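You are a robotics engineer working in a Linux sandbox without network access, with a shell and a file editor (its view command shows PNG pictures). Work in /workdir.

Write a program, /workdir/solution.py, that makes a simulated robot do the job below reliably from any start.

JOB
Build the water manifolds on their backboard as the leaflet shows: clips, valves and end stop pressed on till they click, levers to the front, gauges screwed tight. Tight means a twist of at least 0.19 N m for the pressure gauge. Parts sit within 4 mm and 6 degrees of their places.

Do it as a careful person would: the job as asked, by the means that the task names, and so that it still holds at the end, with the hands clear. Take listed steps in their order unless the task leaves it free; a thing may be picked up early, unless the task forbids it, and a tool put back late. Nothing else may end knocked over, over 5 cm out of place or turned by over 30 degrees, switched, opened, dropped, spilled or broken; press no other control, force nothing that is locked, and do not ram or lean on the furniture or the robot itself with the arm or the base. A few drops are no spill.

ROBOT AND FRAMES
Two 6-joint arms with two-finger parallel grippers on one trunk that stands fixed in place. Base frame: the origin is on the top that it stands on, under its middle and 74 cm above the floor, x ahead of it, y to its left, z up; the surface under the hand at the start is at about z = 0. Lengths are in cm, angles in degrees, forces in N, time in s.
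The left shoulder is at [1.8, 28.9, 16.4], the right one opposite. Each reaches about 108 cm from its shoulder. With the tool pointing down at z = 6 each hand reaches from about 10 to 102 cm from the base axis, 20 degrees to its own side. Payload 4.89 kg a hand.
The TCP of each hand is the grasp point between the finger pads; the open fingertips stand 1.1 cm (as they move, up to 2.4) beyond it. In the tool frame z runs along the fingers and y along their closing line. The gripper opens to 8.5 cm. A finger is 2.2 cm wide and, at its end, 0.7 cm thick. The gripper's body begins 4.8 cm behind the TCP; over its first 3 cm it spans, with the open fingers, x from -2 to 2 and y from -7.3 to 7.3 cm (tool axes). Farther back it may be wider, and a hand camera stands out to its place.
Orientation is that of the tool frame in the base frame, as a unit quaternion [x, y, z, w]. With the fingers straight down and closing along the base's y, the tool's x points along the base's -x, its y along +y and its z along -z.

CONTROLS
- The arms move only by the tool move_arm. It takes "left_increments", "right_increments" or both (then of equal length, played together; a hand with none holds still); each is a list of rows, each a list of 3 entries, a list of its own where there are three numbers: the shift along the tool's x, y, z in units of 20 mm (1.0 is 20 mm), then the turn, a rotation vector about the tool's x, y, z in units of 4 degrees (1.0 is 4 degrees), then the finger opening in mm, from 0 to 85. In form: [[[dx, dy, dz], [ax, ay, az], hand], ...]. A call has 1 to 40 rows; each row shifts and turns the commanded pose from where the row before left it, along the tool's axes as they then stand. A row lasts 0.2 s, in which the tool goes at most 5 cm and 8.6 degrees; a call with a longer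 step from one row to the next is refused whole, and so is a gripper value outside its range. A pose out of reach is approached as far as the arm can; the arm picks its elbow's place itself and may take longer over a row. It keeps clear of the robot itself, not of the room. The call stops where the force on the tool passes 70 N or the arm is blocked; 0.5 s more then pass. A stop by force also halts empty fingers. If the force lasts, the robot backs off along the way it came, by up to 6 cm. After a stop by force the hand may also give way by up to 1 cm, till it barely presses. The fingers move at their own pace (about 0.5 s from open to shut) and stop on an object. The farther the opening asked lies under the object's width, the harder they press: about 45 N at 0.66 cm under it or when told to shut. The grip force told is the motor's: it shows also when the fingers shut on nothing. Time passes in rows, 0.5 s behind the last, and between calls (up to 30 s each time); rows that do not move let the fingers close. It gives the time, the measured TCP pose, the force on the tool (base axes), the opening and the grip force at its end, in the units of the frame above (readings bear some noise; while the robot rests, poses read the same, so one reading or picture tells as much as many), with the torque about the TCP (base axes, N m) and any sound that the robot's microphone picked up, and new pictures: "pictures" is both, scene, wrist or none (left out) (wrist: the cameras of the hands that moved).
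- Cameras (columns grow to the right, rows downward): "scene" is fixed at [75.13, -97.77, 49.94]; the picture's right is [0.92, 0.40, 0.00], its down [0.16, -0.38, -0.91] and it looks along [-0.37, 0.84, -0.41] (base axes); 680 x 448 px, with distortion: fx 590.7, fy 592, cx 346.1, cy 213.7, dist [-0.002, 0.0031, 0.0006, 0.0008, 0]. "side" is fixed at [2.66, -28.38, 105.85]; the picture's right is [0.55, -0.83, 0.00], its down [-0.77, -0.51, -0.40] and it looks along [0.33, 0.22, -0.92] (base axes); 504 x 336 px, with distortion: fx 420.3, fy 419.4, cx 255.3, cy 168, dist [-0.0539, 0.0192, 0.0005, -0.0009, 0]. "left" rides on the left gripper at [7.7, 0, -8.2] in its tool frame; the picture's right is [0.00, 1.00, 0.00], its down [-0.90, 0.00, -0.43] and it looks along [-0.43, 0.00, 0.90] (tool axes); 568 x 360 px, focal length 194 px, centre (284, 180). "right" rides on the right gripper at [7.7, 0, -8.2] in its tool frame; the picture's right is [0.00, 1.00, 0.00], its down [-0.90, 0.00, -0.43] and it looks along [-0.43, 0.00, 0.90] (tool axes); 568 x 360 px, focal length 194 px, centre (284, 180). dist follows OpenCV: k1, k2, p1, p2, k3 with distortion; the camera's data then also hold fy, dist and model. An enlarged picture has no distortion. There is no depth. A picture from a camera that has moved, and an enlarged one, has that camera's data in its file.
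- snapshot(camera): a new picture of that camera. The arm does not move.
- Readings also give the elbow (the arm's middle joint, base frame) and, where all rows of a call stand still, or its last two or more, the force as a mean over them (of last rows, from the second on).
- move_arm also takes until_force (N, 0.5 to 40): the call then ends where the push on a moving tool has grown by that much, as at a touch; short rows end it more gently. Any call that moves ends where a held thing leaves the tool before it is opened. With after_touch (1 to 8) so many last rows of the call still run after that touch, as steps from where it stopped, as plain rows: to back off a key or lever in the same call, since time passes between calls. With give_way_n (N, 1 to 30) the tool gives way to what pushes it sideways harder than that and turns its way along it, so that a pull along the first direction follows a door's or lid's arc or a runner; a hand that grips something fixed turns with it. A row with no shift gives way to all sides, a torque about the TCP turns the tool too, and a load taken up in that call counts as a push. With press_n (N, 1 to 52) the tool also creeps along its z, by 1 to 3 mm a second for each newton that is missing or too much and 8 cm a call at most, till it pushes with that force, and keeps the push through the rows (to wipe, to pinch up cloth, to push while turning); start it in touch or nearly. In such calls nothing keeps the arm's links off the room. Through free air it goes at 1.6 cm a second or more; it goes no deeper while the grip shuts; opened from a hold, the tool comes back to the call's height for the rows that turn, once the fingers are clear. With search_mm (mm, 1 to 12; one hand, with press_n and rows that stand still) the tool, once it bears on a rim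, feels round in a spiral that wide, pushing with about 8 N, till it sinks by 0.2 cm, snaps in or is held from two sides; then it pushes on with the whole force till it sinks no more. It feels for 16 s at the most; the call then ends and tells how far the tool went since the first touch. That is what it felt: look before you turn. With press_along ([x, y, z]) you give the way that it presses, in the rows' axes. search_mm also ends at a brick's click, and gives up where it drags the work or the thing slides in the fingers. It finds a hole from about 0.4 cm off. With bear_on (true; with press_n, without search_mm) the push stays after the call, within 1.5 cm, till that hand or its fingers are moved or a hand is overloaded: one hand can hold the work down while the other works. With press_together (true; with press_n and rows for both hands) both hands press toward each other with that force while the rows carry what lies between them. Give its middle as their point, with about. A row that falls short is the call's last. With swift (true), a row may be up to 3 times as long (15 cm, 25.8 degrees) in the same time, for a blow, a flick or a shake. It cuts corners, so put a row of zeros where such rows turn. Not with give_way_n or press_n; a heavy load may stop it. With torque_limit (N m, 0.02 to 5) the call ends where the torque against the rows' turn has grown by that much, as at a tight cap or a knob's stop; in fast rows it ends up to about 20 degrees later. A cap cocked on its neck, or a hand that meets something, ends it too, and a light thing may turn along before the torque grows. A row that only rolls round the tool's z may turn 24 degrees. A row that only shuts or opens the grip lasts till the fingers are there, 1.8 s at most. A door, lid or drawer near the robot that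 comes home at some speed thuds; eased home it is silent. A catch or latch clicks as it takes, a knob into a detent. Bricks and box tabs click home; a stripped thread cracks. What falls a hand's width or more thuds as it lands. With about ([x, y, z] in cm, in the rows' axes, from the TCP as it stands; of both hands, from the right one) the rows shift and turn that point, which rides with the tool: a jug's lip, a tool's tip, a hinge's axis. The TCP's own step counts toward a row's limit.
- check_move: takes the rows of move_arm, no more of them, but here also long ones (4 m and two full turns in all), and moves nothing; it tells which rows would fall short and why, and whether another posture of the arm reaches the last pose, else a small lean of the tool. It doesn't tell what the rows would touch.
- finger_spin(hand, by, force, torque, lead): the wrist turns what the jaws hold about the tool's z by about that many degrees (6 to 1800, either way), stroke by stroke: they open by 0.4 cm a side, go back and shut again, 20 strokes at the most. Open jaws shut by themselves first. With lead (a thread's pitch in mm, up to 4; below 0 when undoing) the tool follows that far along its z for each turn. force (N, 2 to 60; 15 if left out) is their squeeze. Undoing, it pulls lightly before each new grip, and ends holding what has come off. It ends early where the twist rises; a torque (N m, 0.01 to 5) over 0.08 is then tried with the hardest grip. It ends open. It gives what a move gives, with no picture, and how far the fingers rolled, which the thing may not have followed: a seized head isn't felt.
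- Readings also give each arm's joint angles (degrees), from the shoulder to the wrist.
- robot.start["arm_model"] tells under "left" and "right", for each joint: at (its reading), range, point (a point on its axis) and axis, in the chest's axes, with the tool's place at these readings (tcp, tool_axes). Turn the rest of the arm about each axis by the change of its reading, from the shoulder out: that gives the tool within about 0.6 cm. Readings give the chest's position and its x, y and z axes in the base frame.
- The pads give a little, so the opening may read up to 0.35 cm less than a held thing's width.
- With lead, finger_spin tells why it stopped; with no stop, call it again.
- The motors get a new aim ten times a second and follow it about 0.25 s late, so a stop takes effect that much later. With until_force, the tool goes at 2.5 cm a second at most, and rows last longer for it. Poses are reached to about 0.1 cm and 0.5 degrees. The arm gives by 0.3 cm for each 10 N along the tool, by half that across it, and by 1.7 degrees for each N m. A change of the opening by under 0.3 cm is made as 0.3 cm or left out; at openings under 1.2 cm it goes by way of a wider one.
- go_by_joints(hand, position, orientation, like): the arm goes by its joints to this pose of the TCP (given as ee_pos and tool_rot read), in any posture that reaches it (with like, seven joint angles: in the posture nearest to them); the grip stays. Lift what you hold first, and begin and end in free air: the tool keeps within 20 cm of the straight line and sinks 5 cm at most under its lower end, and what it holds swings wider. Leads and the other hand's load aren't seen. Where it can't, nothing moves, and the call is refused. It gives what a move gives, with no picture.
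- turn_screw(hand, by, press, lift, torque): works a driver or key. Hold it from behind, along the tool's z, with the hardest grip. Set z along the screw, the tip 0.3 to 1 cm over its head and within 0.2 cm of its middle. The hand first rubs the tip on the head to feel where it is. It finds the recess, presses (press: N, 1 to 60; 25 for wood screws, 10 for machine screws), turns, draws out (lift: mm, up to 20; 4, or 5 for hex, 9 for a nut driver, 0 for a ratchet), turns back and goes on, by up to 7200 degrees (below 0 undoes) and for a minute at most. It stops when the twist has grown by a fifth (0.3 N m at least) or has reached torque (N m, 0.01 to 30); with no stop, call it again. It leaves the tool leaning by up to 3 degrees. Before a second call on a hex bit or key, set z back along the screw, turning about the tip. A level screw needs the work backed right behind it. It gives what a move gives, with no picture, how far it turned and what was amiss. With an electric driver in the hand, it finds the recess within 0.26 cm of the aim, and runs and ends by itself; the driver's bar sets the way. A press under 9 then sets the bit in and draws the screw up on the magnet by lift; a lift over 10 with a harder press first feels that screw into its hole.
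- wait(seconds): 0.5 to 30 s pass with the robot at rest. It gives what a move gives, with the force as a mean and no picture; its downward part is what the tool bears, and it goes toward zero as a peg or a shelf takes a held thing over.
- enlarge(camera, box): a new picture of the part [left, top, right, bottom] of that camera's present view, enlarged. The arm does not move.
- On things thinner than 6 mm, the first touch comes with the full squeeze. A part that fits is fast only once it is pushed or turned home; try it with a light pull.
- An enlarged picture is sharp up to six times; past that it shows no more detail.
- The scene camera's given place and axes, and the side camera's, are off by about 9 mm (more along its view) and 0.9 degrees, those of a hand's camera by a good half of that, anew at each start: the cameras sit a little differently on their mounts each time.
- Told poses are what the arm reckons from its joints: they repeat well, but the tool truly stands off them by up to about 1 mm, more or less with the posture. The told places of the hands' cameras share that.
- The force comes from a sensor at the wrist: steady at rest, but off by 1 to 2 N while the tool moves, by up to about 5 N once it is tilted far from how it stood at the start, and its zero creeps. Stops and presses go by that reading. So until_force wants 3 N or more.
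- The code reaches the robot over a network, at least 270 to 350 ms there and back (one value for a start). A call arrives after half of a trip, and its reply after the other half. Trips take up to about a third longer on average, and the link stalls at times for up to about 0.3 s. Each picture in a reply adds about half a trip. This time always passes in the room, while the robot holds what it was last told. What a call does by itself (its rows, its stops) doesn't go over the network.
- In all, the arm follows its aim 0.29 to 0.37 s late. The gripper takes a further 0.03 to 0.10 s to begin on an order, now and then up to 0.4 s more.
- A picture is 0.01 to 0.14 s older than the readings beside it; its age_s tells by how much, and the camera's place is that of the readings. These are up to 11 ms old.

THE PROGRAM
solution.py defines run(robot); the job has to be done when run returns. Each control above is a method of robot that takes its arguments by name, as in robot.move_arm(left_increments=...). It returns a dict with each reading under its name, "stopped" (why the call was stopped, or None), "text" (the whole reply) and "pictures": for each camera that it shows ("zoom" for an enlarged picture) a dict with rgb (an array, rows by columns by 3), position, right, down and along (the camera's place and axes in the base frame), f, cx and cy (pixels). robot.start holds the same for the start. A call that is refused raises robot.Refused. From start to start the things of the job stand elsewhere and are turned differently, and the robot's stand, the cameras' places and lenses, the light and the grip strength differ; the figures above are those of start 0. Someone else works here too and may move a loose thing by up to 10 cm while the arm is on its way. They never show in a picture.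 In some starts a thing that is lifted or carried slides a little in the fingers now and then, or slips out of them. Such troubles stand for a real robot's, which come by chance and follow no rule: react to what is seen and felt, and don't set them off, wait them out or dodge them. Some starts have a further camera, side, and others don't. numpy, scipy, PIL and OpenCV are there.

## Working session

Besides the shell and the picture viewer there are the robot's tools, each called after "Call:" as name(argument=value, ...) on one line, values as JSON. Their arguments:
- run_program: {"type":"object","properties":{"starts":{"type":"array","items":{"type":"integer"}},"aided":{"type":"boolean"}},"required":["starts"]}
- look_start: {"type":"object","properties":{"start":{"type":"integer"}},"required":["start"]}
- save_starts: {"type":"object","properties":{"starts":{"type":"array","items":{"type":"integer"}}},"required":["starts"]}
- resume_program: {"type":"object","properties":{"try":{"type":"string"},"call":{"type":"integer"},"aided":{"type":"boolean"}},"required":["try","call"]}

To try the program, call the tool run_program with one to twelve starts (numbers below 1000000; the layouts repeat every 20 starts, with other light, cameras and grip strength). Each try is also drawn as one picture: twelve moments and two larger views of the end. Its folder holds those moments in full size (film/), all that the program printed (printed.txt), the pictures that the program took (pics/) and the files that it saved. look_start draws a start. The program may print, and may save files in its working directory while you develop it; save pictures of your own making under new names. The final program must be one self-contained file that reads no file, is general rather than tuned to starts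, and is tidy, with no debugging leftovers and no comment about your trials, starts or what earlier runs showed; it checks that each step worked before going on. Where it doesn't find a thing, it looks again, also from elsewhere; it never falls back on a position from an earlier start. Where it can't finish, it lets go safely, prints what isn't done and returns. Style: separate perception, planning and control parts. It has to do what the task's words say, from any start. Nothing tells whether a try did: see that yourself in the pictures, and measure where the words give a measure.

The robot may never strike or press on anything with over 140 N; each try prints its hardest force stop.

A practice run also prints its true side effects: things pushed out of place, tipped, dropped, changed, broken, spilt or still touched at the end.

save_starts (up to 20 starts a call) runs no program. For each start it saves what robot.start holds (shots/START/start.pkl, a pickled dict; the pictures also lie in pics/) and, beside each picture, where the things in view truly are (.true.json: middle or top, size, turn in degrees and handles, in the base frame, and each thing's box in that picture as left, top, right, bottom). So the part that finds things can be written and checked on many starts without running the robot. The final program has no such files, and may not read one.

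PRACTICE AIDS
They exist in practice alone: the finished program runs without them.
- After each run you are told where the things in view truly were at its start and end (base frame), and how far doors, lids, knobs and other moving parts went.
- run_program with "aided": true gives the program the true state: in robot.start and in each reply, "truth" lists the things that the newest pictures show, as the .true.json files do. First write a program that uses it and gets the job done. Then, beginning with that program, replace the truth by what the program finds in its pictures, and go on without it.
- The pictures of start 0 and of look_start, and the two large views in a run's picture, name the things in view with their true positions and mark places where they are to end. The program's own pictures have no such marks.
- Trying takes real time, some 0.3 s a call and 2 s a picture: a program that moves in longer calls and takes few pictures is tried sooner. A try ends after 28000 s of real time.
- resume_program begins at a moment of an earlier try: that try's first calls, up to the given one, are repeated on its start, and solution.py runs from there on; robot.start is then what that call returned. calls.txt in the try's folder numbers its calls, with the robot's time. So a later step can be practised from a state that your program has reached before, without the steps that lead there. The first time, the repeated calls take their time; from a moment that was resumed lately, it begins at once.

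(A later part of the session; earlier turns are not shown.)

```bash
cd /workdir && cat dev/src/20_perception.py
```

```text
# ======================================================================================
# Perception
# ======================================================================================

COLOURS = ("red", "blue", "brass", "copper", "white", "black")
FLAT = (2.0, 2.0, 0, 0, 0, 15.0)             # how far a fit may stray: x, y, z, and turns about them
LOOSE = (2.0, 2.0, 1.5, 10.0, 10.0, 15.0)
SURE, DOUBTFUL = 0.5, 0.35                   # scores at which a thing is believed and given up


def ramp(values, low, high):
    return np.clip((values - low) / (high - low), 0, 1)


def colour_index(materials):
    """For each material its colour map; the last map is blank, for those without one."""
    return np.array([COLOURS.index(m) if m in COLOURS else len(COLOURS) for m in materials], int)


def camera_pose(picture):
    axes = np.column_stack([picture["right"], picture["down"], picture["along"]])
    return pose(picture["position"], Rotation.from_matrix(axes).as_matrix())


class View:
    """A picture of a hand's camera, with the place from which it was taken."""

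    def __init__(self, picture, tool, opening, mount):
        self.rgb, self.focal = picture["rgb"], picture["f"]
        self.middle = np.array([picture["cx"], picture["cy"]]) - 0.5
        self.tool, self.gripper = tool, (gripper_shape(round(max(opening, 0.0), 1)), tool)
        self.set_mount(mount)

    def set_mount(self, mount):
        self.camera = self.tool @ mount
        self.eye = self.camera[:3, 3]

    @cached_property
    def tones(self):
        return cv2.GaussianBlur(np.sqrt(self.rgb.astype(np.float32) / 255), (0, 0), 0.8)

    @cached_property
    def colours(self):
        """For each pixel, how much it looks like each of the COLOURS."""
        red, green, blue = cv2.split(cv2.GaussianBlur(self.rgb.astype(np.float32), (0, 0), 0.7))
        total = red + green + blue + 20
        u, v, light = (red - green) / total, (green - blue) / total, total / 3
        chroma = np.hypot(u, v)
        brass = ramp(v - 0.35 * u, 0.08, 0.12)
        return np.dstack([ramp(u - v, 0.09, 0.2), ramp(-u - v, 0.06, 0.16), brass,
                          ramp(u, 0.11, 0.16) * ramp(v, 0.05, 0.08) * (1 - brass),
                          ramp(light / 4000 - chroma, -0.04, 0.0) * ramp(light, 65, 100),
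                          ramp(-light, -90, -55) * ramp(-chroma, -0.13, -0.06), 0 * u])

    def project(self, points):
        local = (points - self.eye) @ self.camera[:3, :3]
        return local[..., :2] / np.maximum(local[..., 2:], 0.1) * self.focal + self.middle

    def rays(self, pixels):
        slopes = (pixels - self.middle) / self.focal
        return unit(np.column_stack([slopes, np.ones(len(slopes))])) @ self.camera[:3, :3].T

    def pixel_size(self, point):
        return max((point - self.eye) @ self.camera[:3, 2], 1.0) / self.focal

    def contains(self, pixels, margin=3):
        height, width = self.rgb.shape[:2]
        return np.all((pixels > margin) & (pixels < (width - 1 - margin, height - 1 - margin)), axis=-1)

    def colour_at(self, points, index):
        height, width = self.rgb.shape[:2]
        pixels = np.clip(self.project(points) + 0.5, 0, (width - 1, height - 1)).astype(int)
        return self.colours[pixels[..., 1], pixels[..., 0], index]

    def cover(self, bodies):
        """The pixels that these bodies take up."""
        mask = np.zeros(self.rgb.shape[:2], np.uint8)
        for shape, frame in bodies:
            for solid in shape:
                points = apply(frame, solid.corners)
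                if np.all((points - self.eye) @ self.camera[:3, 2] > 0.1):
                    cv2.fillConvexPoly(mask, cv2.convexHull(self.project(points).round().astype(np.int32)), 1)
        return cv2.dilate(mask, np.ones((5, 5)))


@dataclass
class Outline:
    """Points where a piece of a shape stands against something of another material."""
    points: np.ndarray
    normals: np.ndarray
    inner: np.ndarray
    outer: np.ndarray

    def __getitem__(self, keep):
        return Outline(self.points[keep], self.normals[keep], self.inner[keep], self.outer[keep])

    def __len__(self):
        return len(self.points)


def own_outline(shape, eye, spacing, inset):
    """The outline that an eye sees of a shape standing alone, all in the shape's frame."""
    pieces = [solid.outline(eye, spacing) for solid in shape]
    points, normals = (np.vstack(part) for part in zip(*pieces))
    materials = np.repeat([solid.material for solid in shape], [len(piece[0]) for piece in pieces])
    reach = np.linalg.norm(points - eye, axis=1)
    probes = np.vstack([points - inset * normals, points + inset * normals])
    depth, met = (result.reshape(2, -1) for result in cast([(shape, np.eye(4))], eye, unit(probes - eye)))
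    keep = (met[0] == materials) & (met[1] != materials) & np.all(depth > reach - 0.3 - 6 * inset, axis=0)
    return Outline(points, normals, colour_index(materials), colour_index(met[1]))[keep]


def seen_outline(view, thing, others):
    """The part of a thing's outline that a view shows, and its share of the whole."""
    size = view.pixel_size(thing.centre)
    spacing = max(3 * size, thing.radius / 40)
    own = own_outline(thing.kind.shape, apply(inverse(thing.pose), view.eye), spacing, max(1.2 * size, 0.06))
    line = Outline(apply(thing.pose, own.points), own.normals @ thing.pose[:3, :3].T, own.inner, own.outer)
    line = line[view.contains(view.project(line.points))]
    offsets = line.points + 2 * size * line.normals - view.eye
    depth, behind = cast([view.gripper, *(other.body for other in others)], view.eye, unit(offsets))
    blends = (colour_index(behind) == line.inner) & (line.inner < len(COLOURS)) & (line.outer == len(COLOURS))
    line = line[(depth > np.linalg.norm(offsets, axis=1) - 0.4) & ~blends]
    return line, len(line) / max(len(own), 1)


def edge_offsets(view, line, reach):
    """For each outline point, by how many pixels the picture's edge lies outward of it (nan: none)."""
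    pixels = view.project(line.points)
    across = unit(view.project(line.points + 0.01 * line.normals) - pixels)
    steps = np.arange(-reach - 3, reach + 4)
    probes = (pixels[:, None] + across[:, None] * steps[:, None]).astype(np.float32)
    tones = cv2.remap(view.tones, probes[..., 0], probes[..., 1], cv2.INTER_LINEAR, borderMode=cv2.BORDER_REPLICATE)
    slope = np.linalg.norm(tones[:, 3:-1] - tones[:, 1:-3], axis=2)
    columns, rows = np.clip(probes + 0.5, 0, np.array(view.rgb.shape[1::-1]) - 1).astype(int).transpose(2, 0, 1)
    colour = view.colours[rows, columns, line.inner[:, None]]
    fading = np.clip(colour[:, :-6] - colour[:, 6:], -0.3, 1.0)
    peak = (slope[:, 1:-1] >= slope[:, 2:]) & (slope[:, 1:-1] >= slope[:, :-2]) & (slope[:, 1:-1] > 0.015)
    merit = peak * np.minimum(slope[:, 1:-1], 0.1) * (0.35 + fading) * np.exp(-(steps[3:-3] / reach) ** 2)
    best, each = merit.argmax(1), np.arange(len(line))
    before, top, after = (slope[each, best + k] for k in range(3))
    offsets = steps[3:-3][best] + np.clip(0.5 * (before - after) / (before - 2 * top + after - 1e-9), -0.5, 0.5)
    return np.where(merit.max(1) > 0, offsets, np.nan), across


def edge_misfits(view, thing, others, reach):
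    """Outline points, their misfits in units of the expected scatter, and how a shift would cut those."""
    line, _ = seen_outline(view, thing, others)
    if not len(line):
        return np.zeros((0, 3)), np.zeros(0), np.zeros((0, 3))
    size = view.pixel_size(thing.centre)
    reach = int(np.clip(reach / size, 2, 40))
    offsets, across = edge_offsets(view, line, reach)
    local = (line.points - view.eye) @ view.camera[:3, :3]
    pull = np.column_stack([across, -np.sum(across * local[:, :2], axis=1) / local[:, 2]])
    pull = (pull * view.focal / local[:, 2:]) @ view.camera[:3, :3].T
    found, scatter = np.isfinite(offsets), max(0.7, reach / 3)
    return line.points[found], offsets[found] / scatter, pull[found] / scatter


def twist_columns(points, pull, frame):
    """How the misfits answer to shifts along, and turns about, the axes of a frame."""
    moments = np.radians(np.cross(points - frame[:3, 3], pull))
    return np.hstack([pull @ frame[:3, :3], moments @ frame[:3, :3]])


def twisted(frame, twist):
    """The motion in the base frame that a twist in the given frame stands for."""
    return frame @ pose(twist[:3], spin(twist[3:])) @ inverse(frame)


def robust_step(columns, misfits, strayed, spread):
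    """The least-squares step that discounts outliers and keeps the whole change within its spread."""
    spread = np.maximum(spread, 1e-5)
    step = np.zeros(len(spread))
    for scale in (3.0, 1.5, 1.0, 1.0, 1.0):
        weighted = columns.T * (0.25 / (1 + ((misfits - columns @ step) / scale) ** 2))
        step = np.linalg.solve(weighted @ columns + np.diag(spread ** -2.0), weighted @ misfits - strayed / spread ** 2)
    return step


def fit(views, thing, others, spread=FLAT, reaches=(0.6, 0.35, 0.2, 0.12), axes=np.eye(3)):
    """A copy of the thing, moved till its outline lies on the edges in the views, with its score."""
    thing, strayed = Thing(thing.kind, thing.pose), np.zeros(6)
    for reach in reaches:
        points, misfits, pull = map(np.concatenate, zip(*(edge_misfits(v, thing, others, reach) for v in views)))
        frame = pose(thing.centre, axes)
        step = robust_step(twist_columns(points, pull, frame), misfits, strayed, np.array(spread))
        thing.pose, strayed = twisted(frame, step) @ thing.pose, strayed + step
    thing.score = agreement(views, thing, others)[0]
    return thing


def balance(index):
    """Weights for outline points that give the small patches of a colour a fair say."""
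    weights = (index < len(COLOURS)) / np.sqrt(np.bincount(index)[index])
    return weights / max(weights.sum(), 1e-9)


def agreement(views, thing, others):
    """How well the views bear out a thing's colours and edges (0 to 1), and how much of it they show."""
    scores, shares = [], []
    for view in views:
        line, share = seen_outline(view, thing, others)
        if len(line) < 8:
            continue
        size = view.pixel_size(thing.centre)
        offsets, _ = edge_offsets(view, line, int(max(3, 0.25 / size)))
        sharp = np.mean(np.abs(offsets) < max(1.2, 0.08 / size))
        inset = max(2 * size, 0.15) * line.normals
        contrast = view.colour_at(line.points - inset, line.inner) - view.colour_at(line.points + inset, line.inner)
        tinted = np.any(line.inner < len(COLOURS))
        scores.append(np.sqrt(sharp * max(contrast @ balance(line.inner), 0.0)) if tinted else sharp)
        shares.append(share)
    return (np.average(scores, weights=shares), max(shares)) if scores else (0.0, 0.0)


@lru_cache(maxsize=None)
def stencil(kind, bearing):
    """Probes inside and outside a kind's outline, as seen from one of a few rounded bearings."""
    centre, radius = bounds(kind.shape)
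    eye = centre + (30 + radius) * unit(np.array(bearing) + (0.011, 0.007, 0.003))
    line = own_outline(kind.shape, eye, kind.grain / 2, kind.grain / 3)
    if not np.any(line.inner < len(COLOURS)):
        return np.zeros((64, 3)), np.zeros((64, 3)), np.full(64, len(COLOURS))
    chosen = np.random.default_rng(0).choice(len(line), 64, p=balance(line.inner))
    points, step = line.points[chosen], kind.grain * line.normals[chosen]
    return points - step, points + step, line.inner[chosen]


def anchor_rays(view, kind, known):
    """Rays through the pixels that have the colour of a kind's anchor and aren't accounted for."""
    step = max(kind.grain * view.focal / max(view.eye[2], 10.0), 1.0)
    colours = kind.anchor[1]
    accounted = [([solid for solid in thing.kind.shape if solid.material in colours or thing.kind is LEAFLET],
                  thing.pose) for thing in known]
    mask = (view.colours[..., colour_index(colours)].max(2) > 0.5) * (1 - view.cover([view.gripper, *accounted]))
    mask = cv2.morphologyEx(mask, cv2.MORPH_CLOSE, np.ones((int(4 * step) | 1,) * 2))
    grid = np.mgrid[0:mask.shape[1] - 1:step, 0:mask.shape[0] - 1:step].reshape(2, -1).T.round().astype(int)
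    rays = view.rays(grid[mask[grid[:, 1], grid[:, 0]] > 0])
    return rays[rays[:, 2] < -0.3]


def proposals(view, kind, rest, rays, wanted):
    """Poses in this rest whose colours match the picture, each the best of its neighbourhood."""
    anchor = apply(rest, kind.anchor[0])
    places = view.eye + rays * ((anchor[2] - view.eye[2]) / rays[:, 2:])
    places = places[wanted(places)]
    if not len(places):
        return []
    span = np.linalg.norm(apply(rest, corners(kind.shape))[:, :2] - anchor[:2], axis=1).max()
    turns = 1 if kind.round and abs(rest[2, 2]) > 0.99 else int(np.clip(4.5 * span / kind.grain, 30, 180))
    found = []
    for yaw in np.arange(turns) * 360 / turns:
        way = spin(Z * yaw) @ rest[:3, :3]
        origins = places - way @ kind.anchor[0]
        bearings = np.round(3 * unit(view.eye - origins - way @ bounds(kind.shape)[0]) @ way).astype(int)
        _, first, group = np.unique(bearings @ (1, 8, 64), return_index=True, return_inverse=True)
        inside, outside, index = (np.array(part) for part in zip(*(stencil(kind, tuple(b)) for b in bearings[first])))
        inside, outside, alive = inside @ way.T, outside @ way.T, np.arange(len(places))
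        for probes, least in ((slice(12), 0.15), (slice(None), 0.25)):
            at, which = origins[alive, None], group[alive]
            score = np.mean(view.colour_at(at + inside[which, probes], index[which, probes])
                            - view.colour_at(at + outside[which, probes], index[which, probes]), axis=1)
            alive, score = alive[score > least], score[score > least]
        found += [(score[k], pose(origins[alive[k]], way)) for k in np.argsort(-score)[:40]]
    return found


def detect(views, kind, known, levels=(0.0,), wanted=lambda places, level: np.ones(len(places), bool)):
    """Sightings of a kind in the first view, besides the known things, measured in all views; best first."""
    rays = anchor_rays(views[0], kind, known)
    guesses = [(score - 0.05 * (rest is not kind.rests[0]), way, Thing(kind, frame))
               for way, (level, rest) in enumerate(itertools.product(levels, kind.rests))
               for score, frame in proposals(views[0], kind, shift(z=level) @ rest, rays,
                                             lambda places: wanted(places, level))]
    tried, sightings = [], []
    for score, way, guess in sorted(guesses, key=lambda guess: -guess[0]):
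        centre = guess.centre
        if any(np.linalg.norm(place - centre) < 3 and (way == other_way or other_score > score + 0.15)
               for other_score, other_way, place in tried):
            continue
        tried.append((score, way, centre))
        sighting = fit(views, guess, known, reaches=np.array([1.8, 1.0, 0.55, 0.3]) * kind.grain)
        if agreement(views, sighting, known)[1] > 0.4:
            sightings.append(sighting)
        if len(tried) >= 20:
            break
    return sorted(sightings, key=lambda thing: -thing.score)


def measure(views, thing, others):
    """A thing's pose: flat on its top, unless the views say clearly that it is otherwise."""
    flat = fit(views, thing, others)
    loose = fit(views, flat, others, LOOSE, (0.6, 0.6, 0.35, 0.2, 0.12))
    return loose if loose.score > flat.score + (0.06 if flat.lean < 1 else 0.0) else flat


def overlap(first, second):
    """Whether two sightings claim the same room."""
    if np.linalg.norm(first.centre - second.centre) > first.radius + second.radius:
        return False
    return bool(np.any(depth_in(second, apply(first.pose, skin(first.kind.shape))) > 0.35))


def calibrate(views, board, others, mount):
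    """The camera's true place on its hand and the board's pose, from views of the board all round."""
    spread, strayed = np.array([0.6, 0.6, 0.8, 0.8, 0.8, 0.8, *FLAT]), np.zeros(12)
    board = Thing(board.kind, board.pose)
    for reach in (1.6, 1.2, 0.8, 0.5, 0.3, 0.2, 0.15, 0.12):
        columns, misfits = [], []
        for view in views:
            points, misfit, pull = edge_misfits(view, board, others, reach)
            columns.append(np.hstack([-twist_columns(points, pull, view.camera),
                                      twist_columns(points, pull, board.pose)]))
            misfits.append(misfit)
        step = robust_step(np.vstack(columns), np.concatenate(misfits), strayed, spread)
        strayed += step
        mount, board.pose = mount @ pose(step[:3], spin(step[3:6])), twisted(board.pose, step[6:]) @ board.pose
        for view in views:
            view.set_mount(mount)
    board.score = agreement(views, board, others)[0]
    return mount, board


@dataclass
class Bench:
    """What is known to stand on the bench."""
    board: Thing = None
    leaflet: Thing = None
    block: Thing = None
    loose: list = field(default_factory=list)
    mounted: list = field(default_factory=list)
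    footing: list = field(default_factory=list)      # places at which something has been seen to rest

    def things(self, *left_out):
        everything = (self.board, self.leaflet, self.block, *self.loose, *self.mounted)
        return [thing for thing in everything if thing is not None and thing not in left_out]

    def lacking(self, kind):
        return KIT[kind] - sum(thing.kind is kind for thing in self.loose + self.mounted)

    def over_slab(self, points, margin=0.0):
        """Which points lie over the backboard or the valve block."""
        over = np.zeros(len(points), bool)
        for slab in (self.board, self.block):
            if slab is not None:
                local = np.abs(apply(inverse(slab.pose), points)[:, :2])
                over |= np.all(local < slab.kind.shape[0].high[:2] + margin, axis=1)
        return over

    def wall_gap(self, points):
        if self.board is None:
            return np.full(len(points), np.inf)
        return WALL_Y - apply(inverse(self.board.pose), points)[:, 1]

    def may_hold(self, places, level):
        """Where a thing can rest at this level."""
        inside = (self.wall_gap(places) > 2) & (np.hypot(*places[:, :2].T) > 6)
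        if level == 0:
            return inside & ~self.over_slab(places, -2.0)
        return inside & (self.over_slab(places, 5.0) | (self.block is None))

    def update(self, views, kinds):
        """Brings the loose things of these kinds into line with what a pair of views shows."""
        for kind in kinds:
            due = [thing for thing in self.loose
                   if thing.kind is kind and agreement(views, thing, self.things(thing))[1] > 0.5]
            again = [fit(views, thing, self.things(thing)) for thing in due]
            self.loose = [thing for thing in self.loose if thing not in due]
            fresh = [sighting for order in (views, views[::-1])
                     for sighting in detect(order, kind, self.things(), (0.0, SLAB), self.may_hold)]
            for sighting in sorted(again + fresh, key=lambda thing: 0.08 * (thing.lean > 20) - thing.score):
                if sighting.score > DOUBTFUL and not any(overlap(sighting, o) for o in self.loose + self.mounted):
                    thing = measure(views, sighting, self.things())
                    if thing.score > (DOUBTFUL if sighting in again else SURE):
                        self.loose.append(thing)
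                        self.footing.append(thing.centre[:2])
            if kind in VALVE.values():
                self.update_block(views)

    def update_block(self, views):
        """The valve block is told by its edges and by the valves that stand on its pegs."""
        standing = [thing for thing in self.loose if thing.kind in VALVE.values() and thing.lean < 10
                    and abs(thing.pose[2, 3] - SLAB) < 0.5]
        others = self.things(self.block)
        if self.block is not None:
            score, share = agreement(views, fit(views, self.block, others), others)
            if share < 0.3 or score > SURE or not standing:
                return
        pegs = np.array([(x, y, SLAB) for x, y in PEGS])
        guesses = [shift(*valve.pose[:2, 3]) @ turn(Z, heading(valve.pose[:, 0])) @ shift(-x, -y)
                   for valve in standing[:3] for x, y in PEGS]
        blocks = [fit(views, Thing(BLOCK, guess), others, reaches=(0.9, 0.5, 0.3, 0.15)) for guess in guesses]

        def merit(block):
            taken = sum(np.linalg.norm(apply(block.pose, pegs) - v.pose[:3, 3], axis=1).min() < 0.6 for v in standing)
            return block.score + 0.1 * taken

        if blocks and max(blocks, key=merit).score > DOUBTFUL:
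            self.block = max(blocks, key=merit)
```

```bash
cd /workdir && cat dev/src/30_planning.py
```

```text
# ======================================================================================
# Planning
# ======================================================================================

ROOMY, SNUG = 1.6, 0.15                      # the clearances kept on the way and at a grasp
HOVER = 9.0                                  # the height over a grasp from which the hand comes down
FULLY_OPEN = 8.5


class Linkage:
    """The kinematics of one arm, from the robot's own description of it."""
    HOME = np.array([0.0, 0, 0, 90, 90, 90, 0])

    def __init__(self, model, chest):
        self.at, self.range = np.array(model["at"]), np.array(model["range"])
        self.points, self.axes = apply(chest, model["point"]), np.array(model["axis"]) @ chest[:3, :3].T
        axes = Rotation.from_matrix(np.transpose(model["tool_axes"])).as_matrix()
        self.tool = chest @ pose(model["tcp"], axes)
        self.base = self.points[0]

    def forward(self, angles):
        """The tool's pose, and a point on each joint's axis with its direction."""
        frame, points, axes = np.eye(4), [], []
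        for point, axis, angle in zip(self.points, self.axes, angles - self.at):
            points.append(apply(frame, point))
            axes.append(frame[:3, :3] @ axis)
            rotation = spin(axis * angle)
            frame = frame @ pose(point - rotation @ point, rotation)
        return frame @ self.tool, np.array(points), np.array(axes)

    def solve(self, goal):
        """The joint angles for a tool pose, with the elbow up and the wrist unflipped; None if there are none."""
        angles = self.HOME.copy()
        tool = self.forward(angles)[0]
        wrist = apply(goal, (0, 0, -24))
        angles[0] = wrap(heading(wrist - self.base) - heading(tool[:3, 3] - self.base)) * self.axes[0, 2]
        tool, _, axes = self.forward(angles)
        angles[6] = wrap(heading(goal[:, 1]) - heading(tool[:, 1])) * axes[6, 2]
        for _ in range(25):
            tool, points, axes = self.forward(angles)
            error = np.append(goal[:3, 3] - tool[:3, 3], rotation_vector(goal[:3, :3] @ tool[:3, :3].T))
            if np.abs(error).max() < 0.01:
                angles[6] = wrap(angles[6])
                return angles
            jacobian = np.hstack([np.radians(np.cross(axes, tool[:3, 3] - points)), axes])
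            step = jacobian @ np.linalg.solve(jacobian.T @ jacobian + 1e-4 * np.eye(6), error)
            angles += step / max(1.0, np.abs(step).max() / 25)
        return None

    def allows(self, angles):
        """Whether a posture keeps off the joints' ends and off the wrist's dead points."""
        if angles is None:
            return False
        slack = np.minimum(angles - self.range[:, 0], self.range[:, 1] - angles)[np.ptp(self.range, axis=1) > 0]
        return slack.min() > 4 and 20 < angles[5] < 160 and angles[3] > 12

    def strain(self, angles):
        """How awkward a posture is: 0 for a half-bent elbow and an unwound wrist."""
        return ((angles[3] - 95) / 60) ** 2 * 0.5 + (angles[6] / 175) ** 2 * 0.5 + ((angles[5] - 90) / 60) ** 2 * 0.3


class Room:
    """The obstacles round the arms, for asking how far a hand or an arm keeps from them."""
    LINK_RADIUS = 6.0

    def __init__(self, bench, *left_out):
        self.bench = bench
        points = np.vstack([[(0, 0, 0)], *(apply(t.pose, skin(t.kind.shape)) for t in bench.things(*left_out))])
        self.for_arm, self.for_hand = cKDTree(points), cKDTree(np.vstack([points, skin(TRUNK)]))

    def gap(self, tool, boxes):
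        """The least distance from boxes in the tool frame to anything, as far as it is under ROOMY."""
        low, high = boxes[..., 0], boxes[..., 1]
        picks = np.array(list(itertools.product((0, 1), repeat=3)))
        tips = apply(tool, boxes[:, (0, 1, 2), picks].reshape(-1, 3))
        gap = min(ROOMY, np.min(tips[:, 2] - SLAB * self.bench.over_slab(tips)), self.bench.wall_gap(tips).min() - 2)
        reach = np.linalg.norm(high - low, axis=1) / 2 + ROOMY
        for k, near in enumerate(self.for_hand.query_ball_point(apply(tool, (low + high) / 2), reach)):
            if near:
                local = apply(inverse(tool), self.for_hand.data[near])
                beyond = np.maximum(low[k] - local, local - high[k])
                gap = min(gap, np.min(np.linalg.norm(np.maximum(beyond, 0), axis=1) + np.minimum(beyond.max(1), 0)))
        return gap

    def arm_gap(self, joints):
        """The least distance from the forearm and the wrist to anything."""
        points = np.vstack([np.linspace(a, b, 5) for a, b in zip(joints[3:6], joints[4:7])])
        gaps = (self.for_arm.query(points)[0], self.bench.wall_gap(points) - 2, points[:, 2])
        return np.min(gaps) - self.LINK_RADIUS


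@dataclass(eq=False)
class Limb:
    """What planning needs to know of an arm."""
    side: str
    linkage: Linkage
    mount: np.ndarray

    def boxes(self, opening, load=None):
        """Boxes round the hand and round its load, a thing whose pose is given in the tool frame."""
        boxes = hand_boxes(opening, self.mount[:3, 3])
        if load is None:
            return boxes
        points = apply(load.pose, corners(load.kind.shape))
        return np.vstack([boxes, [np.column_stack([points.min(0), points.max(0)])]])

    def effort(self, tool, room):
        """How awkward it is for the arm to hold this pose; infinite where it can't."""
        angles = self.linkage.solve(tool)
        if not self.linkage.allows(angles) or room.arm_gap(self.linkage.forward(angles)[1]) < 0.5:
            return np.inf
        return self.linkage.strain(angles)


def raised(tool, by):
    return shift(z=by) @ tool


def sweep(limb, start, end, room, boxes):
    """The tool's poses as the joints turn evenly from one pose to another; None if it isn't clear."""
    first, last = limb.linkage.solve(start), limb.linkage.solve(end)
    if first is None or not limb.linkage.allows(last):
        return None
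    poses = []
    for angles in np.linspace(first, last, int(np.abs((last - first) * (2, 2, 0, 2, 1, 1, 1)).max() / 6) + 2):
        tool, joints, _ = limb.linkage.forward(angles)
        if room.gap(tool, boxes) < ROOMY or room.arm_gap(joints) < 0.5:
            return None
        poses.append(tool)
    return poses


def routes(limb, start, goal, room, boxes):
    """Clear ways between two poses, lowest first: up, across (turning early or late) and down."""
    level = max(start[2, 3], goal[2, 3])
    for rise, late in itertools.product((0, 2, 4, 6, 9, 13, 18, 25), (0.0, 0.5, 1.0)):
        first, last = (raised(tool, level + rise - tool[2, 3]) for tool in (start, goal))
        if min(room.gap(first, boxes), room.gap(last, boxes)) < ROOMY:
            continue
        middle = pose(first[:3, 3] + late * (last[:3, 3] - first[:3, 3]), first[:3, :3])
        before = sweep(limb, first, middle, room, boxes) if late else [first]
        after = before and sweep(limb, middle, last, room, boxes)
        if after:
            yield [[first], before[1:] + after[1:], [goal]]


def viewpoint(limb, target, height, yaw, aside=0.0):
    """The tool pose whose camera looks down on the target from this height, clear of the fingers."""
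    tool = downward((0, 0, 0), yaw)
    eye = target + apply(tool, (0.2 * height, aside, -height))
    return shift(*(eye - apply(tool, limb.mount[:3, 3]))) @ tool


def stereo_choices(limbs, target, height, room, yaw=None):
    """Pairs of viewpoints side by side over a target, the easiest first, or those nearest to a heading."""
    choices = []
    for limb, way, lift in itertools.product(limbs, range(0, 360, 30), (0, 8, 16)):
        pair = [viewpoint(limb, target, height + lift, way, side * 0.2 * height) for side in (-1, 1)]
        if min(room.gap(tool, limb.boxes(FULLY_OPEN)) for tool in pair) >= ROOMY:
            effort = max(limb.effort(tool, room) for tool in pair)
            choices.append((effort + lift / 4 + (0 if yaw is None else abs(wrap(way - yaw)) / 45), limb, pair))
    return [choice[1:] for choice in sorted(choices, key=lambda choice: choice[0]) if np.isfinite(choice[0])]


def parking_choices(limb, room):
    """High poses to the arm's own side, the farthest out first."""
    outward = np.sign(limb.linkage.base[1])
    for bearing in range(0, -91, -15):
        place = limb.linkage.base * (1, 1, 0) + 36 * spin(Z * outward * bearing) @ X + 42 * Z
        tool = downward(place, 180)
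        if room.bench.wall_gap(place[None])[0] > 14 and np.isfinite(limb.effort(tool, room)):
            yield tool


@dataclass
class Grasp:
    """A way for a hand to take a thing."""
    limb: Limb
    tool: np.ndarray
    width: float
    opening: float
    cost: float

    def load(self, thing):
        return Thing(thing.kind, inverse(self.tool) @ thing.pose)


def free_opening(limb, tool, width, room):
    """The opening that leaves the fingers most room round a thing of this width, and that room."""
    return max(((min(room.gap(tool, limb.boxes(width + play)), 0.8 * play), width + play)
                for play in (1.4, 1.0, 0.7)), key=lambda option: option[0])[::-1]


def rate_grasps(limbs, candidates, room):
    """Those of the (tool, width, cost) candidates that a hand can take, the best first."""
    grasps = []
    for (tool, width, cost), limb in itertools.product(candidates, limbs):
        opening, gap = free_opening(limb, tool, width, room)
        if gap >= SNUG and room.gap(tool, limb.boxes(width)) >= SNUG - 0.05:
            effort = limb.effort(tool, room) + limb.effort(raised(tool, HOVER), room)
            grasps.append(Grasp(limb, tool, width, opening, cost + effort / 2 + 4 * max(0.6 - gap, 0)))
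    return sorted((grasp for grasp in grasps if np.isfinite(grasp.cost)), key=lambda grasp: grasp.cost)


def grips_from_above(thing):
    return [(thing.pose @ downward(np.add(grip.tips, Z * tip_reach(grip.width)), yaw), grip.width, 1.5 * rank)
            for rank, grip in enumerate(thing.kind.grips) for yaw in grip.yaws]


def pinch(thing, point, yaw, pitch, depth):
    """A tool pose that shuts on a thing about a point of it, and the width there; None if the hand would foul it."""
    tool = downward(apply(thing.pose, point), yaw, pitch) @ shift(z=depth)
    x, y, z = apply(inverse(tool) @ thing.pose, skin(thing.kind.shape)).T
    between = y[(np.abs(x) < 1.15) & (z < 0.05) & (z > -3.75)]
    if len(between) < 8 or np.ptp(between) > 6.5:
        return None
    width = np.ptp(between)
    tool = tool @ shift(y=(between.min() + between.max()) / 2, z=-tip_reach(width))
    local = apply(inverse(tool) @ thing.pose, skin(thing.kind.shape))
    for spans in np.array([*finger_boxes(width + 0.3), palm_box(width)]):
        if np.any(np.all((local > spans[:, 0]) & (local < spans[:, 1]), axis=1)):
            return None
    return tool, width


def side_pinches(thing, pitches):
    """Grasps across a thing that isn't upright, the hand leaning by each pitch toward its top."""
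    up = thing.pose[:3, 2]
    ways = [heading(up)] if thing.lean < 160 else [heading(thing.pose[:, 1]) + k * 45 for k in range(8)]
    candidates = []
    for way, (rank, point), (order, pitch), depth in itertools.product(
            ways, enumerate(thing.kind.pinches), enumerate(pitches), (0.9, 0.6, 0.35, 0.15)):
        for yaw, lean in ((way + 180, pitch), (way, -pitch)):
            found = pinch(thing, point, yaw, lean, depth)
            if found is not None:
                candidates.append((*found, 0.2 * rank + 0.25 * order + (0.9 - depth) + 0.3 * (lean < 0)))
    return candidates


def at_rest(thing, rotation):
    """The thing's pose with this rotation, its middle over the origin and its foot on the bench."""
    frame = pose(rotation=rotation)
    centre = apply(frame, bounds(thing.kind.shape)[0])
    return shift(-centre[0], -centre[1], -apply(frame, corners(thing.kind.shape))[:, 2].min()) @ frame


def tipped_up(thing, grasp):
    """The rotation of a thing after it is turned up: upright, or on its side if it lay on its head."""
    up = thing.pose[:3, 2]
    if thing.lean < 135:
        return spin(unit(np.cross(up, Z)) * thing.lean) @ thing.pose[:3, :3]
    axis = grasp.tool[:3, 1] * np.sign(grasp.tool[:3, 1] @ np.cross(grasp.tool[:3, 2], -Z))
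    return spin(axis * 90) @ thing.pose[:3, :3]


def free_spots(bench, thing, room):
    """Bare places on the bench, inside the ground on which things have been seen to rest; the roomiest first."""
    slab = apply(bench.board.pose, corners(BOARD.shape))[:, :2]
    hull = ConvexHull(np.vstack([slab, *bench.footing])).equations
    grid = apply(bench.board.pose, [(x, y, 0) for x in range(-48, 49, 4) for y in range(-32, 13, 4)])
    grid = grid[np.all(grid[:, :2] @ hull[:, :2].T + hull[:, 2] < 2, axis=1) & ~bench.over_slab(grid, 3)]
    space = room.for_hand.query(grid + Z)[0]
    order = np.argsort(0.05 * np.linalg.norm(grid - thing.centre, axis=1) - np.minimum(space, 10))
    return grid[order][space[order] > 3][:12]


def deliveries(grasp, load, goals, room, gap):
    """Those goals for a held thing at which the hand can let go of it, the easiest first."""
    options = []
    for goal in goals:
        tool = goal @ inverse(load.pose)
        clear = room.gap(tool, grasp.limb.boxes(grasp.width + 1.0))
        if clear >= gap:
            effort = grasp.limb.effort(tool, room) + grasp.limb.effort(raised(tool, HOVER), room)
            options.append((effort / 2 + 2 * max(1.0 - clear, 0), goal))
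    return [goal for cost, goal in sorted(options, key=lambda option: option[0]) if np.isfinite(cost)]


def mounting_plans(limbs, thing, seat, room):
    """(grasp, goal) pairs that bring an upright thing to its seat."""
    if thing.lean > 25:
        return
    yaws = range(0, 360, 30) if thing.kind.round else (0, 180) if thing.kind is CLIP else (0,)
    for grasp in rate_grasps(limbs, grips_from_above(thing), room):
        for goal in deliveries(grasp, grasp.load(thing), [seat @ turn(Z, yaw) for yaw in yaws], room, SNUG)[:2]:
            yield grasp, goal


def setting_down(grasp, load, rotation, spots, room):
    """Poses on bare spots in which a held thing can be left with this rotation, in any heading."""
    rest = at_rest(load, rotation)
    footprint = np.array([np.column_stack([bound(apply(rest, corners(load.kind.shape)), axis=0)
                                           for bound in (np.min, np.max)])])
    for spot in spots:
        frames = [shift(*spot) @ turn(Z, yaw) for yaw in range(0, 360, 30)]
        goals = [frame @ rest for frame in frames if room.gap(raised(frame, ROOMY + 0.1), footprint) >= ROOMY]
        yield from deliveries(grasp, load, goals, room, 0.1)[:2]


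def clearing_plans(limbs, thing, bench, room):
    """(grasp, goal) pairs that stand a thing up on a bare spot, and then those that only move it there."""
    spots = free_spots(bench, thing, room)
    if thing.lean > 25:
        lean = min(thing.lean, 90) / 2
        for grasp in rate_grasps(limbs, side_pinches(thing, lean + np.array([0, -10, 10, -20])), room)[:8]:
            for goal in itertools.islice(setting_down(grasp, grasp.load(thing), tipped_up(thing, grasp), spots, room), 3):
                yield grasp, goal
    candidates = side_pinches(thing, (0, 15, -15, 30, -30)) if thing.lean > 25 else grips_from_above(thing)
    for grasp in rate_grasps(limbs, candidates, room)[:8]:
        for goal in itertools.islice(setting_down(grasp, grasp.load(thing), thing.pose[:3, :3], spots, room), 3):
            yield grasp, goal
```

```bash
cd /workdir && cat dev/src/40_control.py dev/wrap.py dev/build.sh
```

```text
# ======================================================================================
# Control
# ======================================================================================

SHUT = 0.0


class Setback(Exception):
    """Something didn't go as planned; the step can be tried again after a fresh look."""


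class Link:
    """The robot's calls, with the newest readings and the clicks heard so far."""

    def __init__(self, robot):
        self.robot, self.readings, self.clicks = robot, dict(robot.start), 0

    def call(self, name, **arguments):
        reply = getattr(self.robot, name)(**arguments)
        self.readings.update(reply)
        heard = str(reply.get("heard"))
        self.clicks += heard.count("snap") + heard.count("click")
        return reply


class Arm(Limb):
    """One arm with its gripper and its camera."""

    def __init__(self, link, side):
        self.link, self.side = link, side
        self.offset = np.zeros(3)            # from the arm's own reckoning to the frame shared by both
        self.asked = FULLY_OPEN
        self.load = None
        start = link.robot.start
        chest = pose(start["chest position"], np.transpose(start["chest axes"]))
        super().__init__(side, Linkage(start["arm_model"][side], chest),
                         inverse(self.tool) @ camera_pose(start["pictures"][side]))

    def reading(self, name):
        return np.array(self.link.readings[f"{self.side}_{name}"], float)

    @property
    def tool(self):
        return pose(self.reading("ee_pos") + self.offset, Rotation.from_quat(self.reading("tool_rot")).as_matrix())

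    @property
    def opening(self):
        return float(self.reading("gripper_width"))

    @property
    def flipped(self):
        angles = self.linkage.solve(self.tool)
        return angles is None or np.abs(wrap(angles - self.reading("joint angles"))).max() > 30

    def rows(self, poses, step, swing=8.0):
        """The rows that lead the tool through these poses, at most so far and so much of a turn at a time."""
        rows, last = [], self.tool
        for goal in poses:
            change = inverse(last) @ goal
            shove, twist = change[:3, 3], rotation_vector(change[:3, :3])
            count = int(max(np.linalg.norm(shove) / step, np.linalg.norm(twist) / swing)) + 1
            rows += [[(shove @ spin(twist * k / count) / count / 2).tolist(), (twist / count / 4).tolist(),
                      10 * self.asked] for k in range(count)]
            last = goal
        return rows

    def send(self, rows, **options):
        for first in range(0, len(rows), 40):
            reply = self.link.call("move_arm", **{f"{self.side}_increments": rows[first:first + 40]}, **options)
            if reply["stopped"]:
                break
        return reply

    def stay(self, count, **options):
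        return self.send([[[0, 0, 0], [0, 0, 0], 10 * self.asked]] * count, **options)

    def can_follow(self, poses):
        """The robot's own word on whether it reaches all these poses and keeps clear of itself."""
        kept = [poses[0]]
        for here, after in zip(poses[1:], poses[2:]):
            if distance(kept[-1], after) > 12 or np.linalg.norm(rotation_vector(kept[-1][:3, :3].T @ after[:3, :3])) > 45:
                kept.append(here)
        rows = self.rows([*kept, poses[-1]], np.inf, np.inf)
        try:
            reply = self.link.call("check_move", **{f"{self.side}_increments": rows})
        except self.link.robot.Refused:
            return False
        return not any("fall short" in key for key in reply)

    def move(self, poses, step=4.0):
        if len(poses) == 1 and np.abs(poses[0] - self.tool).max() < 0.02:
            return
        reply = self.send(self.rows(poses, step))
        if reply["stopped"] or distance(self.tool, poses[-1]) > 1.0:
            raise Setback(f"the {self.side} arm stopped short: {reply['stopped'] or 'out of reach'}")

    def feel(self, goal, force, step):
        """Goes toward a pose till something pushes back; tells how far above that pose it ended."""
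        self.send(self.rows([goal], step), until_force=force)
        return self.tool[2, 3] - goal[2, 3]

    def set_opening(self, opening):
        if opening != self.asked:
            self.asked = min(opening, FULLY_OPEN)
            self.stay(2)

    def press(self, force, **options):
        self.stay(8, press_n=force, **options)

    def screw(self, angle, torque, lead):
        """Turns what the fingers hold; tells whether the twist rose to the torque."""
        reply = self.link.call("finger_spin", hand=self.side, by=angle, force=25, torque=torque, lead=lead)
        self.asked = self.opening
        return "rose to the torque" in str(reply["stopped"])

    def unflip(self, tool):
        """Goes by the joints to this pose in the usual posture; tells whether the robot would."""
        try:
            self.link.call("go_by_joints", hand=self.side, position=tool[:3, 3].tolist(),
                           orientation=Rotation.from_matrix(tool[:3, :3]).as_quat().tolist(),
                           like=self.linkage.solve(tool).tolist())
        except self.link.robot.Refused:
            return False
        return not self.flipped

    def view(self, point=None, span=None):
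        """A picture of the span round a point, or of all that the camera sees."""
        lens = self.link.robot.start["pictures"][self.side]
        size = np.array(lens["rgb"].shape[1::-1])
        local = None if point is None else apply(inverse(self.tool @ self.mount), point)
        if local is None or lens["f"] * span > 0.95 * size[0] * local[2]:
            picture = self.link.call("snapshot", camera=self.side)["pictures"][self.side]
        else:
            half = size / size[0] * max(lens["f"] * span / local[2], size[0] / 6) / 2
            middle = np.clip(local[:2] / local[2] * lens["f"] + (lens["cx"], lens["cy"]), half, size - half)
            frame = np.concatenate([middle - half, middle + half]).round().astype(int).tolist()
            picture = self.link.call("enlarge", camera=self.side, box=frame)["pictures"]["zoom"]
        return View(picture, self.tool, self.opening, self.mount)


class Pilot:
    """Moves the arms through the room, one at a time, the other parked."""

    def __init__(self, link, bench):
        self.bench = bench
        self.arms = [Arm(link, side) for side in ("left", "right")]
        self.astray = set(self.arms)         # the arms that aren't parked

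    def path(self, arm, start, goal, room, load=None):
        return next(routes(arm, start, goal, room, arm.boxes(arm.asked if load is None else 5.0, load)), None)

    def travel(self, arm, goal):
        """Takes an arm to a pose by a clear way; tells whether there is one."""
        self.engage(arm)
        for legs in itertools.islice(routes(arm, arm.tool, goal, Room(self.bench), arm.boxes(arm.opening, arm.load)), 4):
            if arm.can_follow(sum(legs, [])):
                self.astray.add(arm)
                for leg in legs:
                    arm.move(leg, 4.0 if arm.load is None else 2.5)
                return True
        return False

    def engage(self, arm):
        for other in self.astray - {arm}:
            self.park(other)

    def park(self, arm):
        self.astray.discard(arm)
        others, self.astray = self.astray, set()
        for tool in parking_choices(arm, Room(self.bench)):
            if self.travel(arm, tool):
                break
        self.astray = others

    def look(self, target, span, arms=None, yaw=None):
        """A pair of views down on a place, and the arm that took them."""
        height = float(np.clip(0.62 * span, 19, 36))
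        for arm, pair in stereo_choices(arms or self.arms, target, height, Room(self.bench), yaw)[:16]:
            pair.sort(key=lambda tool: distance(tool, arm.tool))
            views = []
            for tool in pair:
                if not self.travel(arm, tool):
                    break
                arm.set_opening(FULLY_OPEN)
                views.append(arm.view(target, span))
            else:
                return views, arm
        raise Setback("no camera gets over the place to be looked at")

    def feasible(self, plans, thing):
        """The first of the (grasp, goal) plans that an arm can carry out from where it stands."""
        whole, cleared = Room(self.bench), Room(self.bench, thing)
        for grasp, goal in itertools.islice(plans, 40):
            arm, load = grasp.limb, grasp.load(thing)
            release = goal @ inverse(load.pose)
            there = self.path(arm, arm.tool, raised(grasp.tool, HOVER), whole)
            onward = there and self.path(arm, grasp.tool, raised(release, HOVER / 2), cleared, load)
            if onward:
                self.engage(arm)
                if arm.can_follow([*sum(there, []), grasp.tool, *sum(onward, []), release]):
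                    return grasp, goal
        return None


# ---------------- dev only ----------------
import pickle, time, traceback, builtins
np.set_printoptions(precision=2, suppress=True, linewidth=200)
_trace = []; _log = dict(views=[], events=[]); _st = dict(n=0, t=0, truth=[], b=None)
def _t(*a):
    _trace.append('[%d %.0fs] ' % (_st['n'], _st['t']) + ' '.join(str(x) for x in a))
def _th(t):
    return None if t is None else '%s c=%s yaw=%.1f lean=%.1f s=%.2f' % (t.kind.name, t.centre.round(2), heading(t.pose[:, 0]), t.lean, t.score)
def _pk(t): return None if t is None else (t.kind.name, t.pose.copy(), t.score)
def _snap(b): return dict(board=_pk(b.board), leaflet=_pk(b.leaflet), block=_pk(b.block), loose=[_pk(t) for t in b.loose], mounted=[_pk(t) for t in b.mounted], footing=list(b.footing))
def _near(c):
    T = [t for t in _st['truth'] if np.linalg.norm(np.array(t['centre']) - c) < 4 and 'block' not in t['name']]
    return [(t['name'][:6], t['centre'], t['yaw'], t['tilt']) for t in sorted(T, key=lambda t: np.linalg.norm(np.array(t['centre']) - c))[:1]]
class _Robot:
    def __init__(s, r): s._r = r; s.start = r.start; s.Refused = r.Refused
    def __getattr__(s, name):
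        def f(**k):
            try: r = getattr(s._r, name)(**k)
            except s.Refused as e:
                _t('REFUSED', name, str(e)[:200]); raise
            _st['n'] += 1; _st['t'] = r.get('time_s', _st['t'])
            if r.get('truth'): _st['truth'] = r['truth']
            h = k.get('hand') or ('left' if 'left_increments' in k else 'right')
            o = {a: b for a, b in k.items() if 'increments' not in a and a not in ('box', 'camera', 'hand')}
            if name == 'check_move':
                if 'fall short' in r['text']: _t('   check:', r['text'][:150])
            elif name not in ('enlarge', 'snapshot') and (o or r['stopped'] or r.get('heard')):
                _t('  ', name[:6], h[0], o, 'p', r[h + '_ee_pos'], 'F', r[h + '_contact_force'], 'Mz', r[h + '_moment'][2], 'w', r[h + '_gripper_width'], str(r['stopped'] or '')[:90], r.get('heard') or '', [(a, r[a]) for a in r if a.startswith(('fingers', 'search', 'felt'))] or '')
            return r
        return f
_vi = View.__init__
def _view_init(s, picture, tool, opening, mount):
    _vi(s, picture, tool, opening, mount); s.id = len(_log['views'])
    _log['views'].append(dict(png=cv2.imencode('.jpg', picture['rgb'], [cv2.IMWRITE_JPEG_QUALITY, 96, cv2.IMWRITE_JPEG_SAMPLING_FACTOR, cv2.IMWRITE_JPEG_SAMPLING_FACTOR_444])[1], f=picture['f'], cx=picture['cx'], cy=picture['cy'], tool=tool, opening=opening, mount=mount, call=_st['n'], truth=_st['truth'], bench=_snap(_st['b'].bench) if _st['b'] else None))
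View.__init__ = _view_init
def _hook(cls, name, after=None, before=None):
    g = getattr(cls, name)
    def f(*a, **k):
        if before: before(*a, **k)
        r = g(*a, **k)
        if after: after(r, *a, **k)
        return r
    setattr(cls, name, f)
_nv = lambda: 'v%d' % (len(_log['views']) - 1)
_hook(Builder, '__init__', lambda r, s, robot: _st.update(b=s))
_hook(Builder, 'find_board', lambda r, s, a: _t('board', _nv(), _th(s.bench.board)))
_hook(Builder, 'find_leaflet', lambda r, s: _t('leaflet', _nv(), _th(s.bench.leaflet)))
_hook(Builder, 'calibrate', lambda r, s, a: _t('calib', a.side, _nv(), a.mount[:3, 3], 'off', a.offset, _th(s.bench.board)))
_hook(Builder, 'get_ready', lambda r, s: [_t('   known', _th(t)) for t in [s.bench.block] + s.bench.loose])
_hook(Builder, 'scan', lambda r, s, p, span, *a, **k: _t(' scan', r[1].side, _nv(), np.round(p), round(span), 'loose', len(s.bench.loose)))
_hook(Builder, 'attempt', before=lambda s, step: _t('== attempt', step.name))
_hook(Builder, 'inspect', lambda r, s, t, a: _t(' inspect', _th(r[0]), _near(r[0].centre)))
_hook(Builder, 'pick', lambda r, s, t, g, v: _t(' picked', _nv(), g.limb.side, 'w %.2f/%.2f open %.1f cost %.1f' % (g.limb.opening, g.width, g.opening, g.cost), 'hdg %.0f tilt %.0f' % (heading(g.tool[:, 0]), angle_between(g.tool[:3, 2], -Z)), _near(t.centre)))
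def _held(r, s, arm, guess):
    d = r.pose @ inverse(arm.load.pose); w = Thing(r.kind, arm.tool @ arm.load.pose)
    _t('  held', _nv(), 'd', r.centre - arm.load.centre, 'rot', rotation_vector(d[:3, :3]).round(1), 's %.2f' % r.score, 'nominal', w.centre, '%.1f' % heading(w.pose[:, 0]), _near(w.centre))
_hook(Builder, 'held_pose', _held)
_hook(Builder, 'carry', lambda r, s, a, g, f: _t(' carried; tool', r[:3, 3]))
_hook(Builder, 'sight_at_seat', lambda r, s, step, a: _t(' seat', _nv(), r and np.round(deviation(r, s.seat(step)), 2), r and round(r.score, 2), _near(Thing(step.kind, s.seat(step)).centre), 'ideal', Thing(step.kind, s.seat(step)).centre))
_run = run
def print(*a):
    _t('PRINT', *a); builtins.print(*a)
def run(robot):
    c = time.process_time()
    try: _run(_Robot(robot))
    except Exception:
        print(traceback.format_exc()[-900:])
    builtins.print('cpu %.0fs views %d' % (time.process_time() - c, len(_log['views'])))
    open('trace.txt', 'w').write('\n'.join(_trace).replace('np.float64', '') + '\n'); pickle.dump(_log, open('log.pkl', 'wb'))
#!/bin/bash
# dev/core2.py = all sources (for offline tests); solution.py = sources (+ dev wrapper with "dev")
cd /workdir; cat dev/src/*.py > dev/sol.py
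if [ "$1" = dev ]; then cat dev/sol.py dev/wrap.py > solution.py; elif [ "$1" = final ]; then cp dev/sol.py solution.py; fi
```

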